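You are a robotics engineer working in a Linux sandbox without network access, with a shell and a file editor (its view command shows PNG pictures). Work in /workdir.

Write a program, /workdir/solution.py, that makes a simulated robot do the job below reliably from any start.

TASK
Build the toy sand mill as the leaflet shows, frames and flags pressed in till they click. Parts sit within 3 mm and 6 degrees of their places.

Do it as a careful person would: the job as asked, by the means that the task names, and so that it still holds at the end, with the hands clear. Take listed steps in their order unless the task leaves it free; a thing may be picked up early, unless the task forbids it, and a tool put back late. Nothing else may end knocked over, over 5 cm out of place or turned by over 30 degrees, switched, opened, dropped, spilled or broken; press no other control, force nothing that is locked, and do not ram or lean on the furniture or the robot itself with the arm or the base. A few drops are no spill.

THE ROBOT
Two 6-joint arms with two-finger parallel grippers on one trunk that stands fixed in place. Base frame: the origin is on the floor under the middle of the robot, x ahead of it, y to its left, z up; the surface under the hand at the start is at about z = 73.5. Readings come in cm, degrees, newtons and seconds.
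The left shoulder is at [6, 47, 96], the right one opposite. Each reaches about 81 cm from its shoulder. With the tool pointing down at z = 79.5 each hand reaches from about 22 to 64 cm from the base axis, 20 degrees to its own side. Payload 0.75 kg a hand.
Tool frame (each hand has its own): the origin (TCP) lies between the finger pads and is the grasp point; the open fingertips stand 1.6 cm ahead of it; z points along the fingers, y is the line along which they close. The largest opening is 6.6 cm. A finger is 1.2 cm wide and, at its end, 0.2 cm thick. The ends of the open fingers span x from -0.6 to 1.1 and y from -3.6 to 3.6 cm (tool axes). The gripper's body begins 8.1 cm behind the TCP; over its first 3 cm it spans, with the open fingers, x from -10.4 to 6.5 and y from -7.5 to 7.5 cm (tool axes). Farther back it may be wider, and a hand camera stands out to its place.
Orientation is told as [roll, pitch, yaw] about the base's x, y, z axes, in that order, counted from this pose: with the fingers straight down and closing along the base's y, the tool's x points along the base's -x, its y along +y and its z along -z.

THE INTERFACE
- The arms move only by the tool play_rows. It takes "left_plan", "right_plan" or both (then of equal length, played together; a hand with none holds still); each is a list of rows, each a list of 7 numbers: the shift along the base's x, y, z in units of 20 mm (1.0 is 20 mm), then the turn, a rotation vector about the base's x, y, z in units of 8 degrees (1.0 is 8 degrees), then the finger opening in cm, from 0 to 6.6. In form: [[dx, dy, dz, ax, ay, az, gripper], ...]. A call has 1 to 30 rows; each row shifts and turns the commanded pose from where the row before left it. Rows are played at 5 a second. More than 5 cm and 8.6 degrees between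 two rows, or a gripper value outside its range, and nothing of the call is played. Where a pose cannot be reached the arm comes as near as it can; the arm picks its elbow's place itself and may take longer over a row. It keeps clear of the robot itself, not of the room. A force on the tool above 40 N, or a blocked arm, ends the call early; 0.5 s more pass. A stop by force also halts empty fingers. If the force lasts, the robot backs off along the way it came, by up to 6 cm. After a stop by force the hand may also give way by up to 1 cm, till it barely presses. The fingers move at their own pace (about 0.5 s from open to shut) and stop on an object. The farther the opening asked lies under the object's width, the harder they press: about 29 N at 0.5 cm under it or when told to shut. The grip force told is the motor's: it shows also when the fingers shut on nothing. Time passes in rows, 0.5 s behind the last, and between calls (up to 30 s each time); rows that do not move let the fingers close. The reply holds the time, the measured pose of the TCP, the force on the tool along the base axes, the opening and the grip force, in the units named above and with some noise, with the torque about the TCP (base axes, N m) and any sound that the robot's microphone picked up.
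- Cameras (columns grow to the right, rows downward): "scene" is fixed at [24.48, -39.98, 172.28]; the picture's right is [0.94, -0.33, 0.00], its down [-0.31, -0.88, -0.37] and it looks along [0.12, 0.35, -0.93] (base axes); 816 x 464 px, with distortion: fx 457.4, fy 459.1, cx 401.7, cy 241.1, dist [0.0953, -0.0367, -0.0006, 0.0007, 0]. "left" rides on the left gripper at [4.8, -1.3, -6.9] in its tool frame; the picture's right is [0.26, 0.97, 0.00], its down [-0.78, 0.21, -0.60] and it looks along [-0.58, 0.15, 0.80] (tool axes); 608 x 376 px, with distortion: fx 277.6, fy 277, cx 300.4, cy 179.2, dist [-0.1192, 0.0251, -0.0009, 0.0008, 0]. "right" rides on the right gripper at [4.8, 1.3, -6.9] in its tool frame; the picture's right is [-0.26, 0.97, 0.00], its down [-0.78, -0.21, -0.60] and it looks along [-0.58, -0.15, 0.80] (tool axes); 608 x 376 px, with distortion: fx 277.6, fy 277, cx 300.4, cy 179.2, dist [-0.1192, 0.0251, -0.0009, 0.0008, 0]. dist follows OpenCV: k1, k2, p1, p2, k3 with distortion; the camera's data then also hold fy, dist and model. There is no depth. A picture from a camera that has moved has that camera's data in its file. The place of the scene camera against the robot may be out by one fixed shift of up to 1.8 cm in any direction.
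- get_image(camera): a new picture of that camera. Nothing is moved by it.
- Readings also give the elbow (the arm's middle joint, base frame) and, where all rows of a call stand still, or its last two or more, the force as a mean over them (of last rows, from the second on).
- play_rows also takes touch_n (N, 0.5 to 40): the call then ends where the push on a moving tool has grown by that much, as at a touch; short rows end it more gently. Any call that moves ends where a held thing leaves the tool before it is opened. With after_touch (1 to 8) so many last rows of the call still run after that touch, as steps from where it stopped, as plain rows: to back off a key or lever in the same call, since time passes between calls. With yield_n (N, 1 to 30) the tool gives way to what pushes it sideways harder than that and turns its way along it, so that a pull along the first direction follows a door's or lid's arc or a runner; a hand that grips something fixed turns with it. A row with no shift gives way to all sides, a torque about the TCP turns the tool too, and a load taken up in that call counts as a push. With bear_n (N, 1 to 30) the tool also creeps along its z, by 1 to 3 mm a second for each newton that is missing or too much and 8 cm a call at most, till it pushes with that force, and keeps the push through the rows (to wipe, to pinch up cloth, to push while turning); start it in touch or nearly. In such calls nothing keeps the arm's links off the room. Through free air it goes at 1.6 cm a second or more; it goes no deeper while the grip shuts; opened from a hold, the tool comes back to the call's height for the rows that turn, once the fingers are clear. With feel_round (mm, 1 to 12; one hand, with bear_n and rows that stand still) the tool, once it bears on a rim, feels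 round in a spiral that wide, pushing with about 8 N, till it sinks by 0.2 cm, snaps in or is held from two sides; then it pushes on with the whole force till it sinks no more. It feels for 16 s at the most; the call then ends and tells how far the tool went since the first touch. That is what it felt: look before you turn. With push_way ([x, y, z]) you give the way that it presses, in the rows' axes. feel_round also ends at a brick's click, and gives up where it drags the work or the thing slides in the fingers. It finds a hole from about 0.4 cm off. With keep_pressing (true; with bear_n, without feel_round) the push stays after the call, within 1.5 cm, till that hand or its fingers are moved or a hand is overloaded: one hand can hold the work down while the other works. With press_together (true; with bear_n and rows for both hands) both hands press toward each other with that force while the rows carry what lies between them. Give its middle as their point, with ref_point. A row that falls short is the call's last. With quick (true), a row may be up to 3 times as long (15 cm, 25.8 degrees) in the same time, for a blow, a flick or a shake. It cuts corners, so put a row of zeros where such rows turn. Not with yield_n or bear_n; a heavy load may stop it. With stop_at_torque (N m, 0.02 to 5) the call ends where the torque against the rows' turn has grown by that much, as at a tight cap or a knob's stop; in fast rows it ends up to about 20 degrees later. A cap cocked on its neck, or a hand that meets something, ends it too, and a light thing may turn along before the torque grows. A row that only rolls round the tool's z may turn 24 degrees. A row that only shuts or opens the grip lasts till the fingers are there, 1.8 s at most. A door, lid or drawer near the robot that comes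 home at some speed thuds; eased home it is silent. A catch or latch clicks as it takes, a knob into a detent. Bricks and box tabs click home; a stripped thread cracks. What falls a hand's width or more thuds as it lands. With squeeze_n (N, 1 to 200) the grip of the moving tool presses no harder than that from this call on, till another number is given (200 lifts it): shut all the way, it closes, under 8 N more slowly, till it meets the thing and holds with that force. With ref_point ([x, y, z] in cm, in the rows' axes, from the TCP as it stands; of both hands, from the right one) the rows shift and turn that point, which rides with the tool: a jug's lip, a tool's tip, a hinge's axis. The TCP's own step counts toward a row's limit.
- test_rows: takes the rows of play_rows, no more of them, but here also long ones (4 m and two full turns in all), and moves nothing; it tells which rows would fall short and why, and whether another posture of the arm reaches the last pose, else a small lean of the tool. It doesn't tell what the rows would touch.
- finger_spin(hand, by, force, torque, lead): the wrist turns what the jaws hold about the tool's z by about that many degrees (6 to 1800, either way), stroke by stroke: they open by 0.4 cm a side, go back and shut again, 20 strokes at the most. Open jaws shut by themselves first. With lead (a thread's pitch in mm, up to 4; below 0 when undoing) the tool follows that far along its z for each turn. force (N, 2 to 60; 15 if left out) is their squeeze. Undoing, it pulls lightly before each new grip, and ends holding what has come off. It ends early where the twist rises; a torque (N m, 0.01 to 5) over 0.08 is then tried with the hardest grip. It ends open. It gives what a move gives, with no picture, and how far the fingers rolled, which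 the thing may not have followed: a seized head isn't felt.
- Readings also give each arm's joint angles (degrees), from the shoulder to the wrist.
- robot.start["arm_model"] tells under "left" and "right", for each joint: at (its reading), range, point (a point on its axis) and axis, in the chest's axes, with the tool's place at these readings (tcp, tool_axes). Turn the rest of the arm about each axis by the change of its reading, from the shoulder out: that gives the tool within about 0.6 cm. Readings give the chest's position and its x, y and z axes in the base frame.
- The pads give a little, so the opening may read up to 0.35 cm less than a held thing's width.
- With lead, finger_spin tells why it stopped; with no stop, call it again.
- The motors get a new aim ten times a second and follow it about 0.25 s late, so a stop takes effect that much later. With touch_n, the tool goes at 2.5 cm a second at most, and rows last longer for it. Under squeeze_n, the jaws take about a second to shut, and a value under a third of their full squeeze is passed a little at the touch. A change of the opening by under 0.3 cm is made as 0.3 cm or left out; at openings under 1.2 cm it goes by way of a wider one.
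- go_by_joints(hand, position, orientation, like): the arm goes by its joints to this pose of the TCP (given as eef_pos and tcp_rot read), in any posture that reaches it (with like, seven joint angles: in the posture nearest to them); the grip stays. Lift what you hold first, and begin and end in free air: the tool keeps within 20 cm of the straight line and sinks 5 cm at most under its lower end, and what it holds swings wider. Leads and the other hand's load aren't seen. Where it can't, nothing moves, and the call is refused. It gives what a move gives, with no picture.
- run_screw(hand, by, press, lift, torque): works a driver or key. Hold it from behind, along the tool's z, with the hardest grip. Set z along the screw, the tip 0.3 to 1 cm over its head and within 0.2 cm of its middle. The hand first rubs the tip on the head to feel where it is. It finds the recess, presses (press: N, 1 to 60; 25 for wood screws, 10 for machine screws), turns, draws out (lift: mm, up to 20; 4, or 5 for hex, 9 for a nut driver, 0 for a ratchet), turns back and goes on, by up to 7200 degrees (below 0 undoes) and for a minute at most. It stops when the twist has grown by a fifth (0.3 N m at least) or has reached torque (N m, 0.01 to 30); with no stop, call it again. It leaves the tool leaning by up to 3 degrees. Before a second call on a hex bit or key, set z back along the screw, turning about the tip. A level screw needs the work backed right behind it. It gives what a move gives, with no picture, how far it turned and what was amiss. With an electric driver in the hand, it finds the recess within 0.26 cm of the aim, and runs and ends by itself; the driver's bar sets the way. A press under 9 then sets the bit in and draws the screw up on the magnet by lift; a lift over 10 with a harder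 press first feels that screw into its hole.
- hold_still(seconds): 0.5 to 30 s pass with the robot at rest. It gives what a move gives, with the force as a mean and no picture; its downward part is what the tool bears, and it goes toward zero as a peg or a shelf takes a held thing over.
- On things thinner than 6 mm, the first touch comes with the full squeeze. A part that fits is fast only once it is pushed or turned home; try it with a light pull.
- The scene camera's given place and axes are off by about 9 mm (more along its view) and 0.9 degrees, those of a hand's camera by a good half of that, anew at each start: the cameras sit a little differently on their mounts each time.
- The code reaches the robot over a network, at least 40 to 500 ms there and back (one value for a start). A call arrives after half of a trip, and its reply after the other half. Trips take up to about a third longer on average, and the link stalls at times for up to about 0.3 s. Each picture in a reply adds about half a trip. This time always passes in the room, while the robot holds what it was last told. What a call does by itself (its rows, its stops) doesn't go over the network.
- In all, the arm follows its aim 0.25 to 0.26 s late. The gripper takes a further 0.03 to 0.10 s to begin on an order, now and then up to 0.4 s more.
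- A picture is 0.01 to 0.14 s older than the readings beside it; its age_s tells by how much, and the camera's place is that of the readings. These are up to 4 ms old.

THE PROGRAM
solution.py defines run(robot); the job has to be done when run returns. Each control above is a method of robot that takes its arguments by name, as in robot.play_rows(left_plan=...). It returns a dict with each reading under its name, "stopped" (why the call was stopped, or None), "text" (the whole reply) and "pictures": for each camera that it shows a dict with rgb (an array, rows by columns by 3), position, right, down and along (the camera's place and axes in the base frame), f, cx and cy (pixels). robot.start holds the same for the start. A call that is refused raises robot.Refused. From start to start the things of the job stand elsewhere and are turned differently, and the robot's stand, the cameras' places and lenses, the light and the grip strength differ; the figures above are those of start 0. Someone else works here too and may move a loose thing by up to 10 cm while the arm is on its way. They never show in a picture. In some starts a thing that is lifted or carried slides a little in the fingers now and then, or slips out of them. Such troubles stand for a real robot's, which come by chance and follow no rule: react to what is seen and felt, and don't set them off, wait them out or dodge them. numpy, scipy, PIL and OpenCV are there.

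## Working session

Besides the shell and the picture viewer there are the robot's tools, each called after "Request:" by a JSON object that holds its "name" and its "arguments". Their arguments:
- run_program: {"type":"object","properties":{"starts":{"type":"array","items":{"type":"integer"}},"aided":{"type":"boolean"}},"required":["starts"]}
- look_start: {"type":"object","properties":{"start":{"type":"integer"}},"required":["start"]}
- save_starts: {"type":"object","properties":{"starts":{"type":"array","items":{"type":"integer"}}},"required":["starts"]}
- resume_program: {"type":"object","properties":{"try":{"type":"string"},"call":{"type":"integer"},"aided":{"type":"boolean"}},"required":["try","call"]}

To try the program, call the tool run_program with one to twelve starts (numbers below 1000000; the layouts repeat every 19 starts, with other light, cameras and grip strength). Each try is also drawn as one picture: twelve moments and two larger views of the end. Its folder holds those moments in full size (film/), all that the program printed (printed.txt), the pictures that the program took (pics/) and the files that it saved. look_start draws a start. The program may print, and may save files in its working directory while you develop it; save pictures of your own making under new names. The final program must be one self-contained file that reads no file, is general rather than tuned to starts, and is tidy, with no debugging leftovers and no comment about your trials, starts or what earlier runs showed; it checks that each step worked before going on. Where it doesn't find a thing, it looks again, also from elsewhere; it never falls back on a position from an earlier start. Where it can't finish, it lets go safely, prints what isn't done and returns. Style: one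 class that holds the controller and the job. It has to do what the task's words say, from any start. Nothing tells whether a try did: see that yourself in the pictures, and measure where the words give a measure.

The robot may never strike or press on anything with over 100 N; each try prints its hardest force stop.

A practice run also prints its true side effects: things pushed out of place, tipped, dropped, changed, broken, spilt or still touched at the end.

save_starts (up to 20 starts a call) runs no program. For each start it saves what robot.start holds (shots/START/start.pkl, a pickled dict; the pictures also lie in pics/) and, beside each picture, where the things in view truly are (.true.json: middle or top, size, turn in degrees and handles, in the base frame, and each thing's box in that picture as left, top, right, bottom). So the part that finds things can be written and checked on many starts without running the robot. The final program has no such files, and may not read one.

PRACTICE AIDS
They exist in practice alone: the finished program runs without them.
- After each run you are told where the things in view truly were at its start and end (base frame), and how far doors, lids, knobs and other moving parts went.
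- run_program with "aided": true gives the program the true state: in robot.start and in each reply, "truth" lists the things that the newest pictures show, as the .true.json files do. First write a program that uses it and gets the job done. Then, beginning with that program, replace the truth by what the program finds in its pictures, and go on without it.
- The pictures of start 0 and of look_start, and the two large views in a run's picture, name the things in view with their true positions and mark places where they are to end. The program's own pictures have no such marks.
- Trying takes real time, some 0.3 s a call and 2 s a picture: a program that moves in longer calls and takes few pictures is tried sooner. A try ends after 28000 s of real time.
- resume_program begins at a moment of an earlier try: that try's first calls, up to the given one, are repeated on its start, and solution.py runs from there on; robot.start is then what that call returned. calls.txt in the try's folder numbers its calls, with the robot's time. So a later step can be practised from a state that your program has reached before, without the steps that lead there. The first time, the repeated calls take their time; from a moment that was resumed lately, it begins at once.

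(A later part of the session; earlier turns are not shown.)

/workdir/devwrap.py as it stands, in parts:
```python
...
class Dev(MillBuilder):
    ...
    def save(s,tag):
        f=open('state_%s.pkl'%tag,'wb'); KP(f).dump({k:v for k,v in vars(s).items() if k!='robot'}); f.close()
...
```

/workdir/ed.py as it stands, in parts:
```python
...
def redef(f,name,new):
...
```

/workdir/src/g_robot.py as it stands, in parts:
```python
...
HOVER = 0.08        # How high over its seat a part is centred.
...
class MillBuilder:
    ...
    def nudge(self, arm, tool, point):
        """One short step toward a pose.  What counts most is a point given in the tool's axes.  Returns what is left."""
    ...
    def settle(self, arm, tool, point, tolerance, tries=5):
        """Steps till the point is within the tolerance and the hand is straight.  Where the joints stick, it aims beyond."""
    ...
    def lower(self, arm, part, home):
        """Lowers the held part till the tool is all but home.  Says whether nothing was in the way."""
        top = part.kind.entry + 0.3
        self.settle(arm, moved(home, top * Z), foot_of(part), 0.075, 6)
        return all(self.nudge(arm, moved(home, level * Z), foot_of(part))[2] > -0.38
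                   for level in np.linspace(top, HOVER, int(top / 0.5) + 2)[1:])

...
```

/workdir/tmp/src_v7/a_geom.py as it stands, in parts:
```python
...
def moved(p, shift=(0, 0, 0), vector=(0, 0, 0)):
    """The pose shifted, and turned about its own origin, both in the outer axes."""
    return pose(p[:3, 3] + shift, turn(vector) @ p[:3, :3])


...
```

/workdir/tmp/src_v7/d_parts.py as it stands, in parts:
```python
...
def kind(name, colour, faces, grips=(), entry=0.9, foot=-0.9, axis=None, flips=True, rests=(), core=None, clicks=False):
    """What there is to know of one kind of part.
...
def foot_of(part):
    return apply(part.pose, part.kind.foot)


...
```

View /workdir/runs/023_start19/film.png

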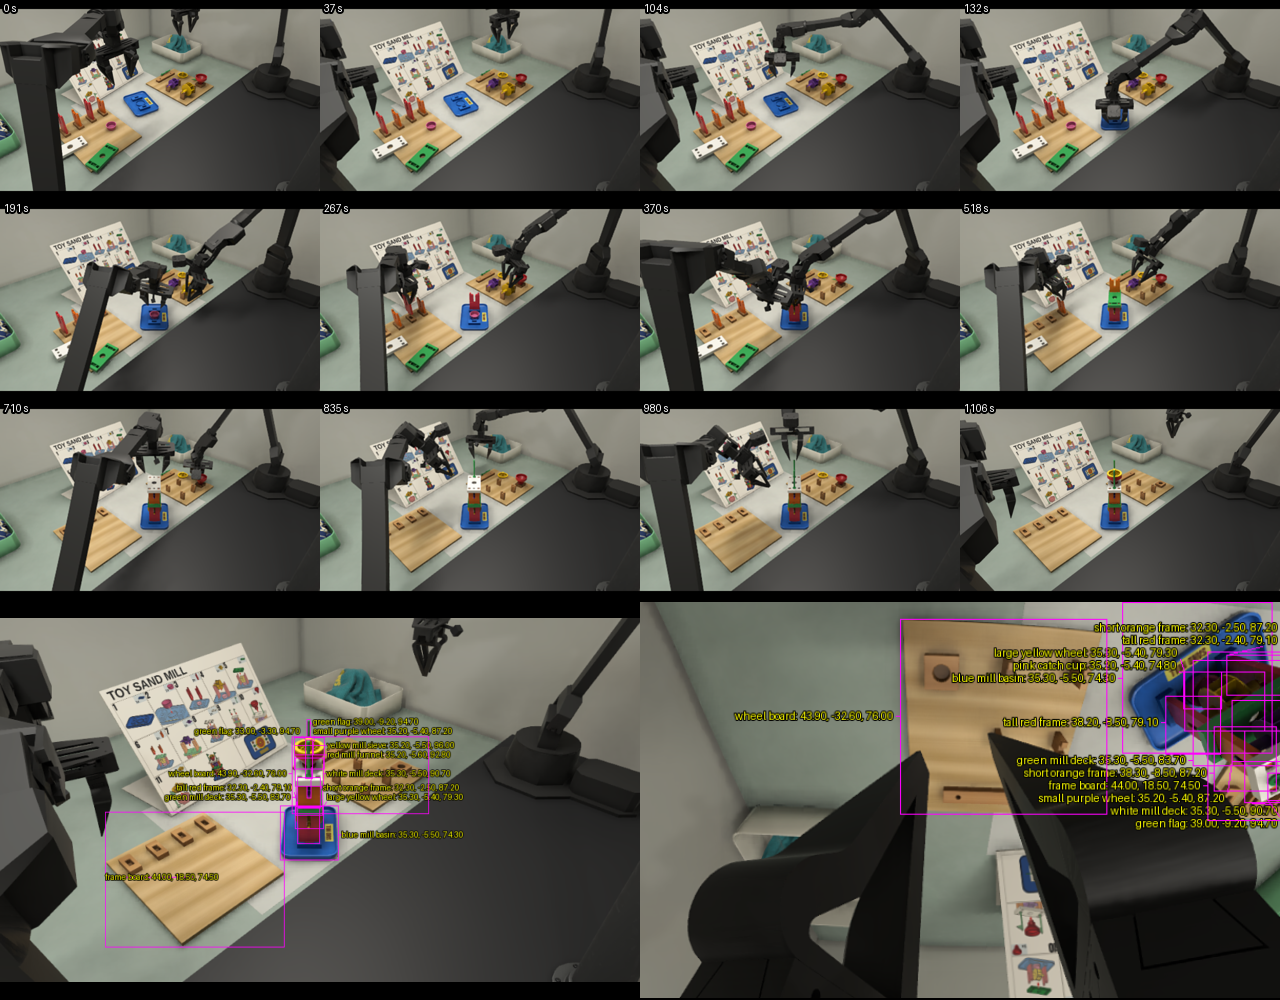

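```bash
cd /workdir && grep -nE 'MISHAP|^ plan|search|^ picked|^ placed|STEP|!!' runs/023_start19/log.txt | sed -n 14,50p | tr -s ' ' | cut -c1-190
```

```text
29: plan [29 t40 cpu98] basin [46.77 -7.14 74.3 ] right [43. -6.1 75.8] yaw-16 tilt-0 roll0 w 5.2 direct
39:MISHAP [41 t89 cpu100] the basin slipped out of the fingers
42: search basin ('m0.82 d2.24', array([46.63, -6.86, 74.37]), 1)
43: plan [47 t100 cpu103] basin [46.63 -6.86 74.37] right [42.3 -5.5 75.9] yaw163 tilt-0 roll1 w 5.2 direct
54: picked [59 t118 cpu105] w 5.16 m1.09 [ 0.14 -0.04 -0.1 0.19 0.15 -0.39]
68: placed [73 t138 cpu105] basin [0.45 0.16] [35.1 -4.73 73.85] [ 0. -0.1 -45.1] TRUE [ 0. -0. 0.8] y0 t0 basin [46.7, -7.0, 76.8] -16.0
69:STEP 0 cup [73 t138 cpu105]
70: plan [73 t138 cpu107] cup [42.5 12.42 74.67] left [42.5 12.4 76.3] yaw-45 tilt13 roll1 w 4.2 direct
83: picked [87 t161 cpu108] w 4.02 m1.28 [-0.14 -0.01 0.06 0.52 -0.13 -0.09]
105: placed [111 t191 cpu110] cup [0.09 0.16] [-0.07 -0.05 0.43] [ 0.1 0.1 30.8] TRUE [-0.14 0. 1.3 ] y-143 t0 basin [35.1, -5.0, 74.3] -45.0
106:STEP 1 red frame [111 t191 cpu110]
107: plan [111 t191 cpu111] red frame [52.82 27.1 79.61] left [52.8 27. 83. ] yaw-90 tilt20 roll-0 w 4.4 direct
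118: picked [123 t209 cpu112] w 4.29 m1.02 [-0.07 0.04 -0.16 -0.28 -0.2 -0.14]
134: !! [140 t236 cpu114] ['heard: snap']
138: placed [145 t241 cpu114] red frame [0.04 0.29] [ 4.23 -0.01 1.58] [ -0.1 0.3 -179.8] TRUE [ 4.17 -0.07 5.6 ] y0 t0 [-1.91 27.22 6.1 ] y-45 t0 basin [35.1, -5.0, 74.3] -45.0
139:STEP 2 red frame [145 t241 cpu114]
140:MISHAP [145 t241 cpu115] the red frame cannot be taken to its place from where it seems to lie
143: search red frame ('m0.38 d0.36', array([53. , 15.62, 79.5 ]), 0)
144: plan [149 t248 cpu117] red frame [53. 15.62 79.5 ] left [53. 15.3 82.8] yaw-90 tilt-0 roll-0 w 4.4 direct
156: picked [162 t267 cpu118] w 4.29 m1.07 [ 0.05 -0.03 -0.17 0.47 -0.05 0.32]
184: !! [193 t303 cpu121] ['heard: snap']
188: placed [198 t309 cpu121] red frame [0.05 0.39] [-4.2 -0.02 1.58] [0.3 0.1 0.2] TRUE [ 4.17 -0.07 5.6 ] y0 t0 [-4.24 0. 5.6 ] y0 t0 basin [35.2, -5.2, 74.3] -45.0
189:STEP 3 yellow wheel [198 t309 cpu121]
190: plan [198 t309 cpu121] yellow wheel [ 34.56 -27.75 77.98] right [ 34.9 -27.8 80.6] yaw-0 tilt-0 roll1 w 2.6 direct
201: picked [210 t328 cpu123] w 2.7 m0.78 [ 0.06 0.02 -0.05 -2.43 0. 0.4 ]
234: placed [245 t375 cpu126] yellow wheel [0.1 1.03] [0.09 0.06 5.77] [ -1.6 1.4 179.6] TRUE [-0.07 0.07 5.8 ] y0 t11 basin [35.2, -5.3, 74.3] -46.0
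235:STEP 4 green deck [245 t375 cpu126]
236: plan [245 t375 cpu127] green deck [31.66 23.73 75.01] left [31.7 23.6 76.3] yaw-77 tilt10 roll1 w 5.2 direct
247: picked [257 t393 cpu128] w 5.1 m1.07 [ 0.03 0. 0.11 0.25 -0.15 -0.37]
249: !! [259 t400 cpu129] ['stopped in row 5 (left hand): the held thing left the tool; the commanded pose is now the measured one']
250: placed [260 t400 cpu129] green deck [29.98 31.33] [0.46 0. 2. ] [-179.1 0.5 15.4] TRUE [-23.37 17.84 3.9 ] y149 t0 basin [35.2, -5.3, 74.3] -46.0
251:MISHAP [260 t400 cpu129] the left arm stopped short: stopped in row 5 (left hand): the held thing left the tool; the commanded pose is now the measured one
254: search green deck ('m0.74 d0.69', array([30.97, 24.06, 75.13]), 1)
255: plan [266 t411 cpu132] green deck [30.97 24.06 75.13] left [31. 24. 76.5] yaw-75 tilt10 roll-1 w 5.2 direct
267: picked [279 t431 cpu133] w 5.1 m1.08 [-0.11 -0. 0.03 0.46 -0.32 0.16]
282: placed [298 t458 cpu136] green deck [0.07 0.11] [-0.04 -0.08 9.64] [ -0.1 0.3 -179.9] TRUE [ 0. 0. 10.2] y-180 t0 basin [35.2, -5.4, 74.3] -46.0
283:STEP 5 orange frame [298 t458 cpu136]
```

```bash
cd /workdir && ls runs/023_start39/film | tail -3; python - <<'E'
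from PIL import Image
import glob
ims=[Image.open(sorted(glob.glob('runs/023_start%d/film/*'%s))[-1]).convert('RGB') for s in (39,10)]
print(ims[0].size)
w,h=ims[0].size
m=Image.new('RGB',(w,2*h))
for k,i in enumerate(ims): m.paste(i,(0,k*h))
m.save('tmp/m.png')
E
```

```text
09_756s.png
10_842s.png
11_983s.png
(640, 400)
```

View /workdir/tmp/m.png

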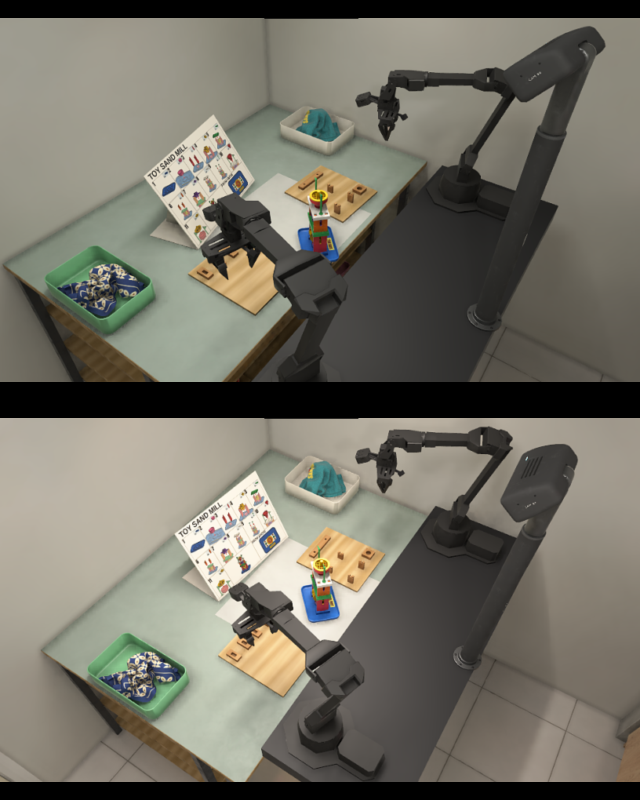

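```bash
cd /workdir && grep -E 'MISHAP.*(left the tool|slipped|not where|no longer)' runs/01[4-9]*/log.txt runs/02*/log.txt | sed 's/runs.//; s/.log.txt:MISHAP//' | cut -c1-130 | head -40
python - <<'E'
from ed import redef
redef('src/g_robot.py','lower','''    def lower(self, arm, part, home):
        """Lowers the held part till the tool is all but home.  Says whether nothing was in the way.

        A step that falls short is tried again a little harder, since it may only be the joints that stick.
        """
        top, foot = part.kind.entry + 0.3, foot_of(part)
        self.settle(arm, moved(home, top * Z), foot, 0.075, 6)
        for level in np.linspace(top, HOVER, int(top / 0.5) + 2)[1:]:
            error = self.nudge(arm, moved(home, level * Z), foot)[:3]
            beyond = np.clip(0.7 * error, -0.25, 0.25)
            if error[2] < -0.38 and self.nudge(arm, moved(home, level * Z + beyond), foot)[2] < beyond[2] - 0.38:
                return False
        return True
''')
E
./build.sh t_full.py; python tmp/names.py
```

```text
014_start0 [127 t207 cpu72] the red frame is not where it was
014_start0 [135 t220 cpu75] the red frame is no longer where it was
014_start0 [143 t233 cpu78] the red frame is no longer where it was
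014_start0 [151 t246 cpu81] the red frame is no longer where it was
014_start0 [159 t259 cpu84] the red frame is no longer where it was
014_start16 [553 t802 cpu132] the flag is no longer where it was
014_start16 [561 t826 cpu144] the flag is no longer where it was
014_start16 [569 t850 cpu156] the flag is no longer where it was
014_start16 [577 t875 cpu169] the flag is no longer where it was
014_start5 [509 t620 cpu95] the white deck is no longer where it was
018_start17 [467 t749 cpu124] the right arm stopped short: stopped in row 1 (right hand): the held thing left the tool; the comman
018_start17 [573 t992 cpu207] the right arm stopped short: stopped in row 2 (right hand): the held thing left the tool; the comman
018_start8 [526 t772 cpu124] the flag is not where it was
019_start12 [548 t1067 cpu441] the flag is no longer where it was
019_start20 [603 t950 cpu189] the sieve is not where it was
019_start21 [662 t1093 cpu317] the right arm stopped short: stopped in row 3 (right hand): the held thing left the tool; the comma
019_start21 [814 t1436 cpu432] the flag is not where it was
019_start21 [1202 t2006 cpu535] the basin is not where it was
023_start19 [41 t89 cpu100] the basin slipped out of the fingers
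023_start19 [260 t400 cpu129] the left arm stopped short: stopped in row 5 (left hand): the held thing left the tool; the commande
2046 solution.py
unused local side finger_mesh
unused local middle hand_balls
unused local y frame_faces
unused local side finger_pixels
unused local side survey_poses
unused local point find
unused local tree route
unused local width route
unused local its_balls route
unused local points route
unused local top route
unused local tree stopovers
unused local yaws stopovers
unused local spot stopovers
unused local shift spot
unused local nearest set_basin
unused local e do_step
unused local t do_step
unused globals {'KU', 'true_things', 'sheet', 'run', 'load', 'pic', 'draw', 'io'}
MillBuilder unused methods set()
attrs {'things', 'basin', 'robot', 'mishaps', 'boards', 'snaps', 'reply', 'pops', 'arms', 'bad_poses'}
Rec unused methods {'__getattr__'}
attrs set()
KP unused methods {'persistent_id'}
attrs set()
KU unused methods {'persistent_load'}
attrs set()
Dev unused methods set()
attrs set()
```

Request:
{"name": "run_program", "arguments": {"starts": [80,24,26,46,28,30,31,32,33,36,57,58], "aided": true}}

```text
start 80: the program ran to its end; ended at 797 s after 574 calls; force stops 0; side effects: none; picture: runs/024_start80/film.png
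truly, at the start (base frame, cm): blue mill basin middle [52.5, -5.8, 74.3], turned 63.0 degrees; pink catch cup middle [45.1, 10.6, 75.3], turned 170.0 degrees; large yellow wheel middle [35.9, -28.8, 78.1], turned -91.0 degrees; green mill deck middle [35.7, 25.3, 75.0], turned 94.0 degrees; small purple wheel middle [45.4, -29.0, 77.4], turned -91.0 degrees; white mill deck middle [46.9, 34.1, 74.6], turned -26.0 degrees; red mill funnel middle [36.6, -40.6, 77.2], turned -91.0 degrees; yellow mill sieve middle [47.9, -42.2, 75.7], turned 148.0 degrees; tall red frame middle [53.0, 27.2, 79.6], turned -90.0 degrees; tall red frame middle [53.0, 15.6, 79.6], turned -90.0 degrees; short orange frame middle [53.0, 21.4, 78.5], turned -90.0 degrees; short orange frame middle [53.0, 9.8, 78.5], turned -90.0 degrees; green flag middle [62.8, -35.4, 73.9], turned 174.0 degrees; green flag middle [55.1, -39.2, 78.9], turned -91.0 degrees; wheel board middle [45.2, -33.8, 76.0], turned -91.0 degrees; frame board middle [44.0, 18.5, 74.5], turned -90.0 degrees
truly, at the end (base frame, cm): blue mill basin middle [34.4, -4.6, 74.3], turned -46.0 degrees; pink catch cup middle [34.4, -4.6, 74.8], turned 140.0 degrees; large yellow wheel middle [34.4, -4.6, 79.3], turned -47.0 degrees; green mill deck middle [34.4, -4.6, 83.7], turned 133.0 degrees; small purple wheel middle [34.4, -4.7, 87.2], turned -47.0 degrees; white mill deck middle [34.4, -4.7, 90.7], turned -47.0 degrees; red mill funnel middle [34.5, -4.7, 92.8], turned -20.0 degrees; yellow mill sieve middle [34.5, -4.7, 96.0], turned -90.0 degrees; tall red frame middle [37.3, -7.7, 79.1], turned -47.0 degrees; tall red frame middle [31.5, -1.6, 79.1], turned -47.0 degrees; short orange frame middle [37.2, -7.7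, 87.2], turned -47.0 degrees; short orange frame middle [31.5, -1.6, 87.2], turned -47.0 degrees; green flag middle [32.2, -2.3, 94.7], turned -47.0 degrees; green flag middle [37.9, -8.4, 94.7], turned -47.0 degrees; wheel board middle [45.2, -33.8, 76.0], turned -91.0 degrees; frame board middle [44.0, 18.5, 74.5], turned -90.0 degrees
[574 t797 cpu161] 9:miss

start 24: the program ran to its end; ended at 917 s after 608 calls; force stops 0; side effects: none; picture: runs/024_start24/film.png
truly, at the start (base frame, cm): blue mill basin middle [39.8, -10.7, 74.3], turned -77.0 degrees; pink catch cup middle [36.4, 4.9, 75.3], turned -131.0 degrees; large yellow wheel middle [29.2, -35.7, 78.1], turned -90.0 degrees; green mill deck middle [26.3, 19.1, 75.0], turned -94.0 degrees; small purple wheel middle [38.7, -35.6, 77.4], turned -90.0 degrees; white mill deck middle [35.3, 18.5, 75.0], turned -94.0 degrees; red mill funnel middle [30.3, -47.5, 77.2], turned -90.0 degrees; yellow mill sieve middle [40.2, -53.2, 75.4], turned -133.0 degrees; tall red frame middle [45.6, 21.9, 79.6], turned -94.0 degrees; tall red frame middle [44.7, 10.3, 79.6], turned -94.0 degrees; short orange frame middle [45.1, 16.1, 78.5], turned -94.0 degrees; short orange frame middle [44.3, 4.6, 78.5], turned -94.0 degrees; green flag middle [52.6, -46.0, 74.6], turned 7.0 degrees; green flag middle [49.9, -51.1, 74.6], turned 3.0 degrees; wheel board middle [38.7, -40.4, 76.0], turned -90.0 degrees; frame board middle [35.9, 13.9, 74.5], turned -94.0 degrees
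truly, at the end (base frame, cm): blue mill basin middle [34.4, -9.6, 74.3], turned -45.0 degrees; pink catch cup middle [34.4, -9.5, 74.8], turned -82.0 degrees; large yellow wheel middle [34.4, -9.6, 79.3], turned -45.0 degrees; green mill deck middle [34.5, -9.6, 83.7], turned 136.0 degrees; small purple wheel middle [34.4, -9.4, 87.2], turned -44.0 degrees; white mill deck middle [34.4, -9.6, 90.7], turned -44.0 degrees; red mill funnel middle [34.4, -9.5, 92.8], turned 76.0 degrees; yellow mill sieve middle [34.3, -9.5, 96.0], turned 34.0 degrees; tall red frame middle [31.5, -6.6, 79.1], turned -44.0 degrees; tall red frame middle [37.4, -12.5, 79.1], turned -45.0 degrees; short orange frame middle [37.5, -12.5, 87.2], turned -44.0 degrees; short orange frame middle [31.4, -6.6, 87.2], turned -44.0 degrees; green flag middle [38.1, -13.2, 94.7], turned -44.0 degrees; green flag middle [32.1, -7.4, 94.7], turned -46.0 degrees; wheel board middle [38.7, -40.4, 76.0], turned -90.0 degrees; frame board middle [36.0, 13.9, 74.5], turned -94.0 degrees
[608 t917 cpu182]

start 26: the program ran to its end; ended at 872 s after 595 calls; force stops 0; side effects: none; picture: runs/024_start26/film.png
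truly, at the start (base frame, cm): blue mill basin middle [45.9, -11.5, 74.3], turned 34.0 degrees; pink catch cup middle [39.8, 12.3, 75.3], turned -69.0 degrees; large yellow wheel middle [29.6, -32.7, 78.1], turned -90.0 degrees; green mill deck middle [27.7, 23.7, 75.0], turned 98.0 degrees; small purple wheel middle [39.1, -32.7, 77.4], turned -90.0 degrees; white mill deck middle [41.1, 30.4, 74.1], turned -20.0 degrees; red mill funnel middle [30.3, -48.5, 76.9], turned -26.0 degrees; yellow mill sieve middle [46.4, -50.6, 75.4], turned -17.0 degrees; tall red frame middle [48.0, 22.2, 79.6], turned -90.0 degrees; tall red frame middle [48.0, 10.6, 79.6], turned -90.0 degrees; short orange frame middle [48.0, 16.4, 78.5], turned -90.0 degrees; short orange frame middle [48.0, 4.8, 78.5], turned -90.0 degrees; green flag middle [55.7, -38.8, 73.9], turned 5.0 degrees; green flag middle [42.7, -43.2, 74.8], turned 3.0 degrees; frame board middle [39.0, 13.5, 74.5], turned -90.0 degrees; wheel board middle [39.0, -37.5, 76.0], turned -90.0 degrees
truly, at the end (base frame, cm): blue mill basin middle [35.5, -9.9, 74.3], turned -45.0 degrees; pink catch cup middle [35.5, -9.9, 74.8], turned -128.0 degrees; large yellow wheel middle [35.5, -9.9, 79.3], turned -45.0 degrees; green mill deck middle [35.5, -10.0, 83.7], turned -45.0 degrees; small purple wheel middle [35.5, -10.0, 87.2], turned -45.0 degrees; white mill deck middle [35.5, -10.0, 90.7], turned -45.0 degrees; red mill funnel middle [35.5, -10.0, 92.8], turned 146.0 degrees; yellow mill sieve middle [35.5, -10.1, 96.0], turned 137.0 degrees; tall red frame middle [32.5, -7.0, 79.1], turned -45.0 degrees; tall red frame middle [38.4, -12.9, 79.1], turned -45.0 degrees; short orange frame middle [38.4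, -12.9, 87.2], turned -45.0 degrees; short orange frame middle [32.5, -7.0, 87.2], turned -45.0 degrees; green flag middle [33.2, -7.7, 94.7], turned -46.0 degrees; green flag middle [39.2, -13.7, 94.7], turned -46.0 degrees; wheel board middle [39.0, -37.5, 76.0], turned -90.0 degrees; frame board middle [39.0, 13.5, 74.5], turned -90.0 degrees
[595 t872 cpu172]

start 46: the program ran to its end; ended at 928 s after 640 calls; force stops 0; side effects: none; picture: runs/024_start46/film.png
truly, at the start (base frame, cm): blue mill basin middle [52.0, -0.1, 74.3], turned 91.0 degrees; pink catch cup middle [39.0, 14.7, 75.3], turned 6.0 degrees; large yellow wheel middle [39.6, -22.7, 78.1], turned -90.0 degrees; green mill deck middle [37.9, 39.2, 74.7], turned -95.0 degrees; small purple wheel middle [49.1, -22.7, 77.4], turned -90.0 degrees; white mill deck middle [45.6, 27.5, 75.0], turned -169.0 degrees; red mill funnel middle [40.5, -34.5, 77.2], turned -90.0 degrees; yellow mill sieve middle [54.8, -43.5, 74.8], turned 1.0 degrees; tall red frame middle [57.9, 33.0, 79.6], turned -92.0 degrees; tall red frame middle [57.5, 21.5, 79.6], turned -92.0 degrees; short orange frame middle [57.7, 27.3, 78.5], turned -92.0 degrees; short orange frame middle [57.3, 15.7, 78.5], turned -92.0 degrees; green flag middle [61.9, -18.8, 74.4], turned 75.0 degrees; green flag middle [41.0, -41.7, 73.9], turned -101.0 degrees; wheel board middle [49.0, -27.5, 76.0], turned -90.0 degrees
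truly, at the end (base frame, cm): blue mill basin middle [36.7, -4.4, 74.3], turned -44.0 degrees; pink catch cup middle [36.6, -4.5, 74.8], turned -27.0 degrees; large yellow wheel middle [36.7, -4.4, 79.3], turned -44.0 degrees; green mill deck middle [36.7, -4.5, 83.7], turned 136.0 degrees; small purple wheel middle [36.6, -4.6, 87.2], turned -44.0 degrees; white mill deck middle [36.7, -4.6, 90.7], turned 136.0 degrees; red mill funnel middle [36.7, -4.6, 92.8], turned -13.0 degrees; yellow mill sieve middle [36.8, -4.7, 96.0], turned 122.0 degrees; tall red frame middle [39.7, -7.3, 79.1], turned -44.0 degrees; tall red frame middle [33.6, -1.5, 79.1], turned -44.0 degrees; short orange frame middle [39.7, -7.4, 87.2], turned -44.0 degrees; short orange frame middle [33.6, -1.6, 87.2], turned -44.0 degrees; green flag middle [40.4, -8.2, 94.7], turned -44.0 degrees; green flag middle [34.3, -2.3, 94.7], turned -45.0 degrees; wheel board middle [49.1, -27.4, 76.0], turned -90.0 degrees; frame board middle [48.6, 24.7, 74.5], turned -92.0 degrees
[640 t928 cpu182]

start 28: the program ran to its end; ended at 981 s after 661 calls; force stops 0; side effects: none; picture: runs/024_start28/film.png
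truly, at the start (base frame, cm): blue mill basin middle [54.7, -6.7, 74.3], turned 151.0 degrees; pink catch cup middle [31.8, 8.0, 75.3], turned 138.0 degrees; large yellow wheel middle [34.6, -27.7, 78.1], turned -90.0 degrees; green mill deck middle [33.1, 25.5, 75.0], turned 83.0 degrees; small purple wheel middle [44.1, -27.7, 77.4], turned -90.0 degrees; white mill deck middle [47.9, 35.1, 74.6], turned -81.0 degrees; red mill funnel middle [59.4, -37.2, 75.9], turned -149.0 degrees; yellow mill sieve middle [45.0, -45.0, 75.5], turned -74.0 degrees; tall red frame middle [53.0, 27.2, 79.6], turned -90.0 degrees; tall red frame middle [53.0, 15.6, 79.6], turned -90.0 degrees; short orange frame middle [53.0, 21.4, 78.5], turned -90.0 degrees; short orange frame middle [53.0, 9.8, 78.5], turned -90.0 degrees; green flag middle [57.8, -32.3, 74.5], turned 167.0 degrees; green flag middle [37.6, -48.4, 74.2], turned -112.0 degrees; frame board middle [44.0, 18.5, 74.5], turned -90.0 degrees; wheel board middle [44.0, -32.5, 76.0], turned -90.0 degrees
truly, at the end (base frame, cm): blue mill basin middle [35.5, -5.2, 74.3], turned -47.0 degrees; pink catch cup middle [35.5, -5.2, 74.8], turned -149.0 degrees; large yellow wheel middle [35.5, -5.1, 79.3], turned 133.0 degrees; green mill deck middle [35.5, -5.2, 83.7], turned 133.0 degrees; small purple wheel middle [35.5, -5.1, 87.2], turned -47.0 degrees; white mill deck middle [35.5, -5.1, 90.7], turned 133.0 degrees; red mill funnel middle [35.6, -5.1, 92.8], turned -37.0 degrees; yellow mill sieve middle [35.5, -5.0, 96.0], turned 127.0 degrees; tall red frame middle [32.6, -2.1, 79.1], turned -47.0 degrees; tall red frame middle [38.3, -8.3, 79.1], turned -47.0 degrees; short orange frame middle [38.3,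 -8.3, 87.2], turned -48.0 degrees; short orange frame middle [32.6, -2.1, 87.2], turned -47.0 degrees; green flag middle [57.7, -25.6, 75.0], turned -65.0 degrees; green flag middle [33.3, -2.8, 94.7], turned -48.0 degrees; wheel board middle [44.0, -32.4, 76.0], turned -90.0 degrees; frame board middle [44.0, 18.5, 74.5], turned -90.0 degrees
[661 t980 cpu185] 9:the right arm stopped short: out of reach; 9:the right arm stopped short: out of reach; 9:the right arm stopped short: out of reach; 9:the right arm stopped short: out of reach; 9:the right arm stopped short: out of reach; 9:the right arm stopped short: out of reach; 9:the right arm stopped short: out of reach; 9:the right arm stopped short: out of reach; 9:GIVEN UP; 10:miss; 10:miss; 10:the flag was not caught by the fingers

start 30: the program ran to its end; ended at 999 s after 678 calls; force stops 0; side effects: mill funnel is still touched; picture: runs/024_start30/film.png
truly, at the start (base frame, cm): blue mill basin middle [54.2, 5.7, 74.3], turned -84.0 degrees; pink catch cup middle [45.5, 24.9, 75.3], turned 92.0 degrees; large yellow wheel middle [34.6, -17.7, 78.1], turned -90.0 degrees; green mill deck middle [33.5, 33.6, 75.0], turned -92.0 degrees; small purple wheel middle [44.1, -17.7, 77.4], turned -90.0 degrees; white mill deck middle [42.4, 40.8, 74.9], turned 110.0 degrees; red mill funnel middle [39.7, -31.4, 76.9], turned -95.0 degrees; yellow mill sieve middle [53.0, -38.5, 74.8], turned -74.0 degrees; tall red frame middle [52.7, 37.1, 79.6], turned -92.0 degrees; tall red frame middle [52.2, 25.5, 79.6], turned -92.0 degrees; short orange frame middle [52.5, 31.3, 78.5], turned -92.0 degrees; short orange frame middle [52.0, 19.7, 78.5], turned -92.0 degrees; green flag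 middle [57.6, -25.7, 74.8], turned -6.0 degrees; green flag middle [46.6, -30.6, 74.8], turned 5.0 degrees; frame board middle [43.4, 28.8, 74.5], turned -92.0 degrees; sand mill leaflet middle [73.4, 13.1, 86.8], turned -91.0 degrees
truly, at the end (base frame, cm): blue mill basin middle [35.6, 0.9, 74.3], turned -45.0 degrees; pink catch cup middle [35.6, 0.9, 74.8], turned 59.0 degrees; large yellow wheel middle [35.7, 0.9, 79.3], turned -45.0 degrees; green mill deck middle [35.6, 0.9, 83.7], turned -45.0 degrees; small purple wheel middle [35.6, 1.0, 87.2], turned -45.0 degrees; white mill deck middle [35.6, 1.0, 90.7], turned 135.0 degrees; red mill funnel middle [35.9, 1.4, 93.9], turned 93.0 degrees; yellow mill sieve middle [53.0, -38.5, 74.8], turned -74.0 degrees; tall red frame middle [38.6, -2.1, 79.1], turned -45.0 degrees; tall red frame middle [32.6, 3.9, 79.1], turned -45.0 degrees; short orange frame middle [38.6, -2.1, 87.2], turned -45.0 degrees; short orange frame middle [32.6, 3.9, 87.2], turned -45.0 degrees; green flag middle [33.4, 3.3, 94.7], turned -45.0 degrees; green flag middle [39.3, -2.6, 94.7], turned -46.0 degrees; frame board middle [43.4, 28.7, 74.5], turned -92.0 degrees; sand mill leaflet middle [73.4, 13.1, 86.8], turned -91.0 degrees
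FAILED at step 11 TypeError: unsupported operand type(s) for +: 'NoneType' and 'float'
[678 t998 cpu194] 0:the cup cannot be taken to its place from where it seems to lie; 9:miss; 9:miss; 9:miss; 9:miss; 9:miss

start 31: the program ran to its end; ended at 968 s after 630 calls; force stops 0; side effects: none; picture: runs/024_start31/film.png
truly, at the start (base frame, cm): blue mill basin middle [49.5, 1.1, 74.3], turned 177.0 degrees; pink catch cup middle [35.7, 15.9, 75.3], turned -18.0 degrees; large yellow wheel middle [29.6, -22.7, 78.1], turned -90.0 degrees; green mill deck middle [27.2, 29.3, 75.0], turned -83.0 degrees; small purple wheel middle [39.1, -22.7, 77.4], turned -90.0 degrees; white mill deck middle [37.2, 28.2, 75.0], turned -89.0 degrees; red mill funnel middle [36.8, -43.3, 76.0], turned -91.0 degrees; yellow mill sieve middle [40.0, -34.5, 75.7], turned -90.0 degrees; tall red frame middle [47.1, 32.7, 79.6], turned -89.0 degrees; tall red frame middle [47.4, 21.1, 79.6], turned -89.0 degrees; short orange frame middle [47.2, 26.9, 78.5], turned -89.0 degrees; short orange frame middle [47.5, 15.3, 78.5], turned -89.0 degrees; green flag middle [55.4, -39.2, 73.9], turned 175.0 degrees; green flag middle [44.0, -38.3, 74.6], turned -11.0 degrees; frame board middle [38.3, 23.8, 74.5], turned -89.0 degrees; wheel board middle [39.0, -27.5, 76.0], turned -90.0 degrees
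truly, at the end (base frame, cm): blue mill basin middle [35.4, -4.1, 74.3], turned -46.0 degrees; pink catch cup middle [35.4, -4.3, 74.8], turned -80.0 degrees; large yellow wheel middle [35.3, -4.1, 79.3], turned -47.0 degrees; green mill deck middle [35.3, -4.2, 83.7], turned -46.0 degrees; small purple wheel middle [35.2, -4.2, 87.2], turned -46.0 degrees; white mill deck middle [35.3, -4.2, 90.7], turned -46.0 degrees; red mill funnel middle [35.3, -4.3, 92.8], turned 3.0 degrees; yellow mill sieve middle [35.2, -4.2, 96.0], turned -17.0 degrees; tall red frame middle [38.3, -7.2, 79.1], turned -46.0 degrees; tall red frame middle [32.5, -1.1, 79.1], turned -46.0 degrees; short orange frame middle [38.2, -7.2, 87.2], turned -46.0 degrees; short orange frame middle [32.4, -1.2, 87.2], turned -46.0 degrees; green flag middle [33.0, -1.9, 94.7], turned -47.0 degrees; green flag middle [38.9, -7.9, 94.7], turned -47.0 degrees; wheel board middle [39.0, -27.5, 76.0], turned -90.0 degrees; frame board middle [38.2, 23.8, 74.5], turned -89.0 degrees
[630 t968 cpu191]

start 32: the program ran to its end; ended at 888 s after 615 calls; force stops 0; side effects: none; picture: runs/024_start32/film.png
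truly, at the start (base frame, cm): blue mill basin middle [51.9, 4.2, 74.3], turned -85.0 degrees; pink catch cup middle [30.5, 23.0, 75.3], turned 47.0 degrees; large yellow wheel middle [34.6, -17.7, 78.1], turned -90.0 degrees; green mill deck middle [32.4, 39.3, 75.0], turned -80.0 degrees; small purple wheel middle [44.1, -17.7, 77.4], turned -90.0 degrees; white mill deck middle [43.4, 29.1, 75.0], turned -17.0 degrees; red mill funnel middle [53.2, -37.5, 76.0], turned 33.0 degrees; yellow mill sieve middle [38.4, -38.8, 74.8], turned 116.0 degrees; tall red frame middle [53.0, 37.2, 79.6], turned -90.0 degrees; tall red frame middle [53.0, 25.6, 79.6], turned -90.0 degrees; short orange frame middle [53.0, 31.4, 78.5], turned -90.0 degrees; short orange frame middle [53.0, 19.8, 78.5], turned -90.0 degrees; green flag middle [58.7, -14.3, 74.5], turned 114.0 degrees; green flag middle [42.6, -28.0, 74.8], turned -41.0 degrees; frame board middle [44.0, 28.5, 74.5], turned -90.0 degrees; wheel board middle [44.0, -22.5, 76.0], turned -90.0 degrees
truly, at the end (base frame, cm): blue mill basin middle [35.2, 0.9, 74.3], turned -46.0 degrees; pink catch cup middle [35.2, 0.9, 74.8], turned 13.0 degrees; large yellow wheel middle [35.2, 1.0, 79.3], turned -46.0 degrees; green mill deck middle [35.2, 0.8, 83.7], turned -46.0 degrees; small purple wheel middle [35.2, 0.9, 87.2], turned -46.0 degrees; white mill deck middle [35.2, 0.8, 90.7], turned -46.0 degrees; red mill funnel middle [35.1, 0.9, 92.8], turned -170.0 degrees; yellow mill sieve middle [35.1, 1.0, 96.0], turned -82.0 degrees; tall red frame middle [38.1, -2.1, 79.1], turned -46.0 degrees; tall red frame middle [32.3, 3.9, 79.1], turned -46.0 degrees; short orange frame middle [38.1, -2.2, 87.2],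 turned -46.0 degrees; short orange frame middle [32.3, 3.8, 87.2], turned -46.0 degrees; green flag middle [32.9, 3.1, 94.7], turned -46.0 degrees; green flag middle [38.8, -2.9, 94.7], turned -45.0 degrees; frame board middle [44.0, 28.5, 74.5], turned -90.0 degrees; wheel board middle [43.8, -22.5, 76.0], turned -90.0 degrees
[615 t888 cpu167] 10:miss

start 33: the program ran to its end; ended at 1189 s after 658 calls; force stops 0; side effects: none; picture: runs/024_start33/film.png
truly, at the start (base frame, cm): blue mill basin middle [54.8, -2.2, 74.3], turned 158.0 degrees; pink catch cup middle [44.2, 12.3, 75.3], turned -45.0 degrees; large yellow wheel middle [31.9, -26.4, 78.1], turned -79.0 degrees; green mill deck middle [37.4, 28.0, 75.0], turned -94.0 degrees; small purple wheel middle [41.3, -24.5, 77.4], turned -79.0 degrees; white mill deck middle [49.8, 40.6, 74.1], turned 167.0 degrees; red mill funnel middle [36.2, -46.2, 75.4], turned 21.0 degrees; yellow mill sieve middle [50.3, -41.3, 75.3], turned -180.0 degrees; tall red frame middle [53.0, 32.2, 79.6], turned -90.0 degrees; tall red frame middle [53.0, 20.6, 79.6], turned -90.0 degrees; short orange frame middle [53.0, 26.4, 78.5], turned -90.0 degrees; short orange frame middle [53.0, 14.8, 78.5], turned -90.0 degrees; green flag middle [64.7, -21.9, 73.9], turned -88.0 degrees; green flag middle [41.5, -33.3, 74.8], turned -86.0 degrees; frame board middle [44.0, 23.5, 74.5], turned -90.0 degrees; wheel board middle [42.1, -29.2, 76.0], turned -79.0 degrees
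truly, at the end (base frame, cm): blue mill basin middle [35.7, -4.5, 74.3], turned -46.0 degrees; pink catch cup middle [35.7, -4.5, 74.8], turned -4.0 degrees; large yellow wheel middle [35.6, -4.4, 79.3], turned -46.0 degrees; green mill deck middle [35.7, -4.4, 83.7], turned 134.0 degrees; small purple wheel middle [35.6, -4.5, 87.2], turned -46.0 degrees; white mill deck middle [35.6, -4.4, 90.7], turned 134.0 degrees; red mill funnel middle [35.7, -4.4, 92.8], turned -51.0 degrees; yellow mill sieve middle [35.7, -4.4, 96.0], turned -47.0 degrees; tall red frame middle [38.6, -7.5, 79.1], turned -46.0 degrees; tall red frame middle [32.8, -1.5, 79.1], turned -46.0 degrees; short orange frame middle [38.6, -7.5, 87.2], turned -46.0 degrees; short orange frame middle [32.8, -1.4, 87.2], turned -47.0 degrees; green flag middle [33.4, -2.1, 94.7], turned -46.0 degrees; green flag middle [39.2, -8.2, 94.7], turned -47.0 degrees; wheel board middle [42.3, -29.2, 76.0], turned -78.0 degrees; frame board middle [44.0, 23.5, 74.5], turned -90.0 degrees
[658 t1189 cpu180] 4:the left arm stopped short: stopped in row 6 (left hand): the held thing left the tool; the commanded pose is now the measured one

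start 36: the program ran to its end; ended at 943 s after 691 calls; force stops 0; side effects: none; picture: runs/024_start36/film.png
truly, at the start (base frame, cm): blue mill basin middle [53.3, 4.5, 74.3], turned 23.0 degrees; pink catch cup middle [34.0, 28.2, 75.3], turned 170.0 degrees; large yellow wheel middle [34.6, -17.7, 78.1], turned -90.0 degrees; green mill deck middle [33.3, 39.0, 75.0], turned -131.0 degrees; small purple wheel middle [44.1, -17.7, 77.4], turned -90.0 degrees; white mill deck middle [43.0, 33.0, 75.0], turned -90.0 degrees; red mill funnel middle [35.4, -33.2, 76.9], turned -139.0 degrees; yellow mill sieve middle [45.0, -29.5, 75.7], turned -90.0 degrees; tall red frame middle [53.0, 37.2, 79.6], turned -90.0 degrees; tall red frame middle [53.0, 25.6, 79.6], turned -90.0 degrees; short orange frame middle [53.0, 31.4, 78.5], turned -90.0 degrees; short orange frame middle [53.0, 19.8, 78.5], turned -90.0 degrees; green flag middle [61.8, -22.4, 73.9], turned -145.0 degrees; green flag middle [55.2, -35.2, 74.3], turned -55.0 degrees; frame board middle [44.0, 28.5, 74.5], turned -90.0 degrees; wheel board middle [44.0, -22.5, 76.0], turned -90.0 degrees
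truly, at the end (base frame, cm): blue mill basin middle [35.0, 1.1, 74.3], turned -45.0 degrees; pink catch cup middle [35.0, 1.0, 74.8], turned -179.0 degrees; large yellow wheel middle [35.0, 1.1, 79.3], turned -45.0 degrees; green mill deck middle [35.1, 1.1, 83.7], turned 135.0 degrees; small purple wheel middle [35.1, 1.2, 87.2], turned -45.0 degrees; white mill deck middle [35.1, 1.1, 90.7], turned -45.0 degrees; red mill funnel middle [35.1, 1.1, 92.8], turned 128.0 degrees; yellow mill sieve middle [35.1, 1.0, 96.0], turned -57.0 degrees; tall red frame middle [38.0, -1.9, 79.1], turned -45.0 degrees; tall red frame middle [32.1, 4.0, 79.1], turned -45.0 degrees; short orange frame middle [38.1, -1.9, 87.2], turned -45.0 degrees; short orange frame middle [32.1, 4.0, 87.2], turned -45.0 degrees; green flag middle [32.8, 3.4, 94.7], turned -45.0 degrees; green flag middle [38.8, -2.5, 94.7], turned -45.0 degrees; frame board middle [44.0, 28.5, 74.5], turned -90.0 degrees; wheel board middle [44.1, -22.5, 76.0], turned -90.0 degrees
[691 t943 cpu188] 10:miss; 10:miss; 10:miss; 10:miss

start 57: the program ran to its end; ended at 951 s after 670 calls; force stops 0; side effects: none; picture: runs/024_start57/film.png
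truly, at the start (base frame, cm): blue mill basin middle [46.7, -7.2, 74.3], turned -16.0 degrees; pink catch cup middle [42.4, 12.7, 75.3], turned -171.0 degrees; large yellow wheel middle [34.6, -27.7, 78.1], turned -90.0 degrees; green mill deck middle [31.9, 24.0, 75.0], turned 103.0 degrees; small purple wheel middle [44.1, -27.7, 77.4], turned -90.0 degrees; white mill deck middle [44.1, 29.7, 75.0], turned -95.0 degrees; red mill funnel middle [35.5, -39.5, 77.2], turned -90.0 degrees; yellow mill sieve middle [48.2, -40.4, 75.7], turned 5.0 degrees; tall red frame middle [53.0, 27.2, 79.6], turned -90.0 degrees; tall red frame middle [53.0, 15.6, 79.6], turned -90.0 degrees; short orange frame middle [53.0, 21.4, 78.5], turned -90.0 degrees; short orange frame middle [53.0, 9.8, 78.5], turned -90.0 degrees; green flag middle [58.4, -36.1, 74.5], turned 7.0 degrees; green flag middle [42.8, -44.5, 74.4], turned 34.0 degrees; frame board middle [44.0, 18.5, 74.5], turned -90.0 degrees; wheel board middle [44.0, -32.5, 76.0], turned -90.0 degrees
truly, at the end (base frame, cm): blue mill basin middle [35.1, -5.0, 74.3], turned -46.0 degrees; pink catch cup middle [35.1, -4.9, 74.8], turned 8.0 degrees; large yellow wheel middle [35.0, -5.0, 79.3], turned -46.0 degrees; green mill deck middle [35.0, -5.0, 83.7], turned 134.0 degrees; small purple wheel middle [34.9, -5.0, 87.2], turned -46.0 degrees; white mill deck middle [34.9, -5.1, 90.7], turned -46.0 degrees; red mill funnel middle [34.9, -5.1, 92.8], turned 1.0 degrees; yellow mill sieve middle [34.8, -5.0, 96.0], turned 112.0 degrees; tall red frame middle [38.0, -8.0, 79.1], turned -46.0 degrees; tall red frame middle [32.1, -2.0, 79.1], turned -46.0 degrees; short orange frame middle [37.9, -8.1, 87.2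], turned -46.0 degrees; short orange frame middle [32.1, -2.0, 87.2], turned -46.0 degrees; green flag middle [32.7, -2.7, 94.7], turned -46.0 degrees; green flag middle [38.5, -8.8, 94.7], turned -45.0 degrees; wheel board middle [44.0, -32.5, 76.0], turned -90.0 degrees; frame board middle [44.0, 18.5, 74.5], turned -90.0 degrees
[670 t951 cpu198] 0:the cup cannot be taken to its place from where it seems to lie; 10:miss; 10:miss

start 58: the program ran to its end; ended at 878 s after 633 calls; force stops 0; side effects: none; picture: runs/024_start58/film.png
truly, at the start (base frame, cm): blue mill basin middle [49.7, -7.0, 74.3], turned -28.0 degrees; pink catch cup middle [45.9, 7.3, 75.3], turned 28.0 degrees; large yellow wheel middle [40.3, -26.7, 78.1], turned -93.0 degrees; green mill deck middle [38.9, 18.4, 75.0], turned 139.0 degrees; small purple wheel middle [49.8, -27.2, 77.4], turned -93.0 degrees; white mill deck middle [50.5, 26.0, 75.0], turned -99.0 degrees; red mill funnel middle [40.6, -38.5, 77.2], turned -93.0 degrees; yellow mill sieve middle [59.1, -43.2, 75.7], turned 49.0 degrees; tall red frame middle [58.0, 27.2, 79.6], turned -90.0 degrees; tall red frame middle [58.0, 15.6, 79.6], turned -90.0 degrees; short orange frame middle [58.0, 21.4, 78.5], turned -90.0 degrees; short orange frame middle [58.0, 9.8, 78.5], turned -90.0 degrees; green flag middle [64.2, -31.4, 74.8], turned -176.0 degrees; green flag middle [48.1, -50.0, 73.9], turned -139.0 degrees; wheel board middle [49.5, -32.0, 76.0], turned -93.0 degrees
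truly, at the end (base frame, cm): blue mill basin middle [36.8, -5.2, 74.3], turned -45.0 degrees; pink catch cup middle [36.8, -5.2, 74.8], turned 14.0 degrees; large yellow wheel middle [36.9, -5.2, 79.3], turned -45.0 degrees; green mill deck middle [36.9, -5.2, 83.7], turned 135.0 degrees; small purple wheel middle [36.8, -5.2, 87.2], turned -45.0 degrees; white mill deck middle [36.9, -5.2, 90.7], turned -45.0 degrees; red mill funnel middle [36.9, -5.2, 92.8], turned -22.0 degrees; yellow mill sieve middle [36.9, -5.2, 96.0], turned -174.0 degrees; tall red frame middle [39.8, -8.2, 79.1], turned -45.0 degrees; tall red frame middle [33.9, -2.2, 79.1], turned -46.0 degrees; short orange frame middle [39.8, -8.2, 87.2], turned -45.0 degrees; short orange frame middle [33.9, -2.2, 87.2], turned -45.0 degrees; green flag middle [34.6, -2.9, 94.7], turned -45.0 degrees; green flag middle [40.5, -8.8, 94.7], turned -46.0 degrees; wheel board middle [49.5, -32.0, 76.0], turned -93.0 degrees; frame board middle [49.0, 18.5, 74.5], turned -90.0 degrees
[633 t878 cpu188]
```

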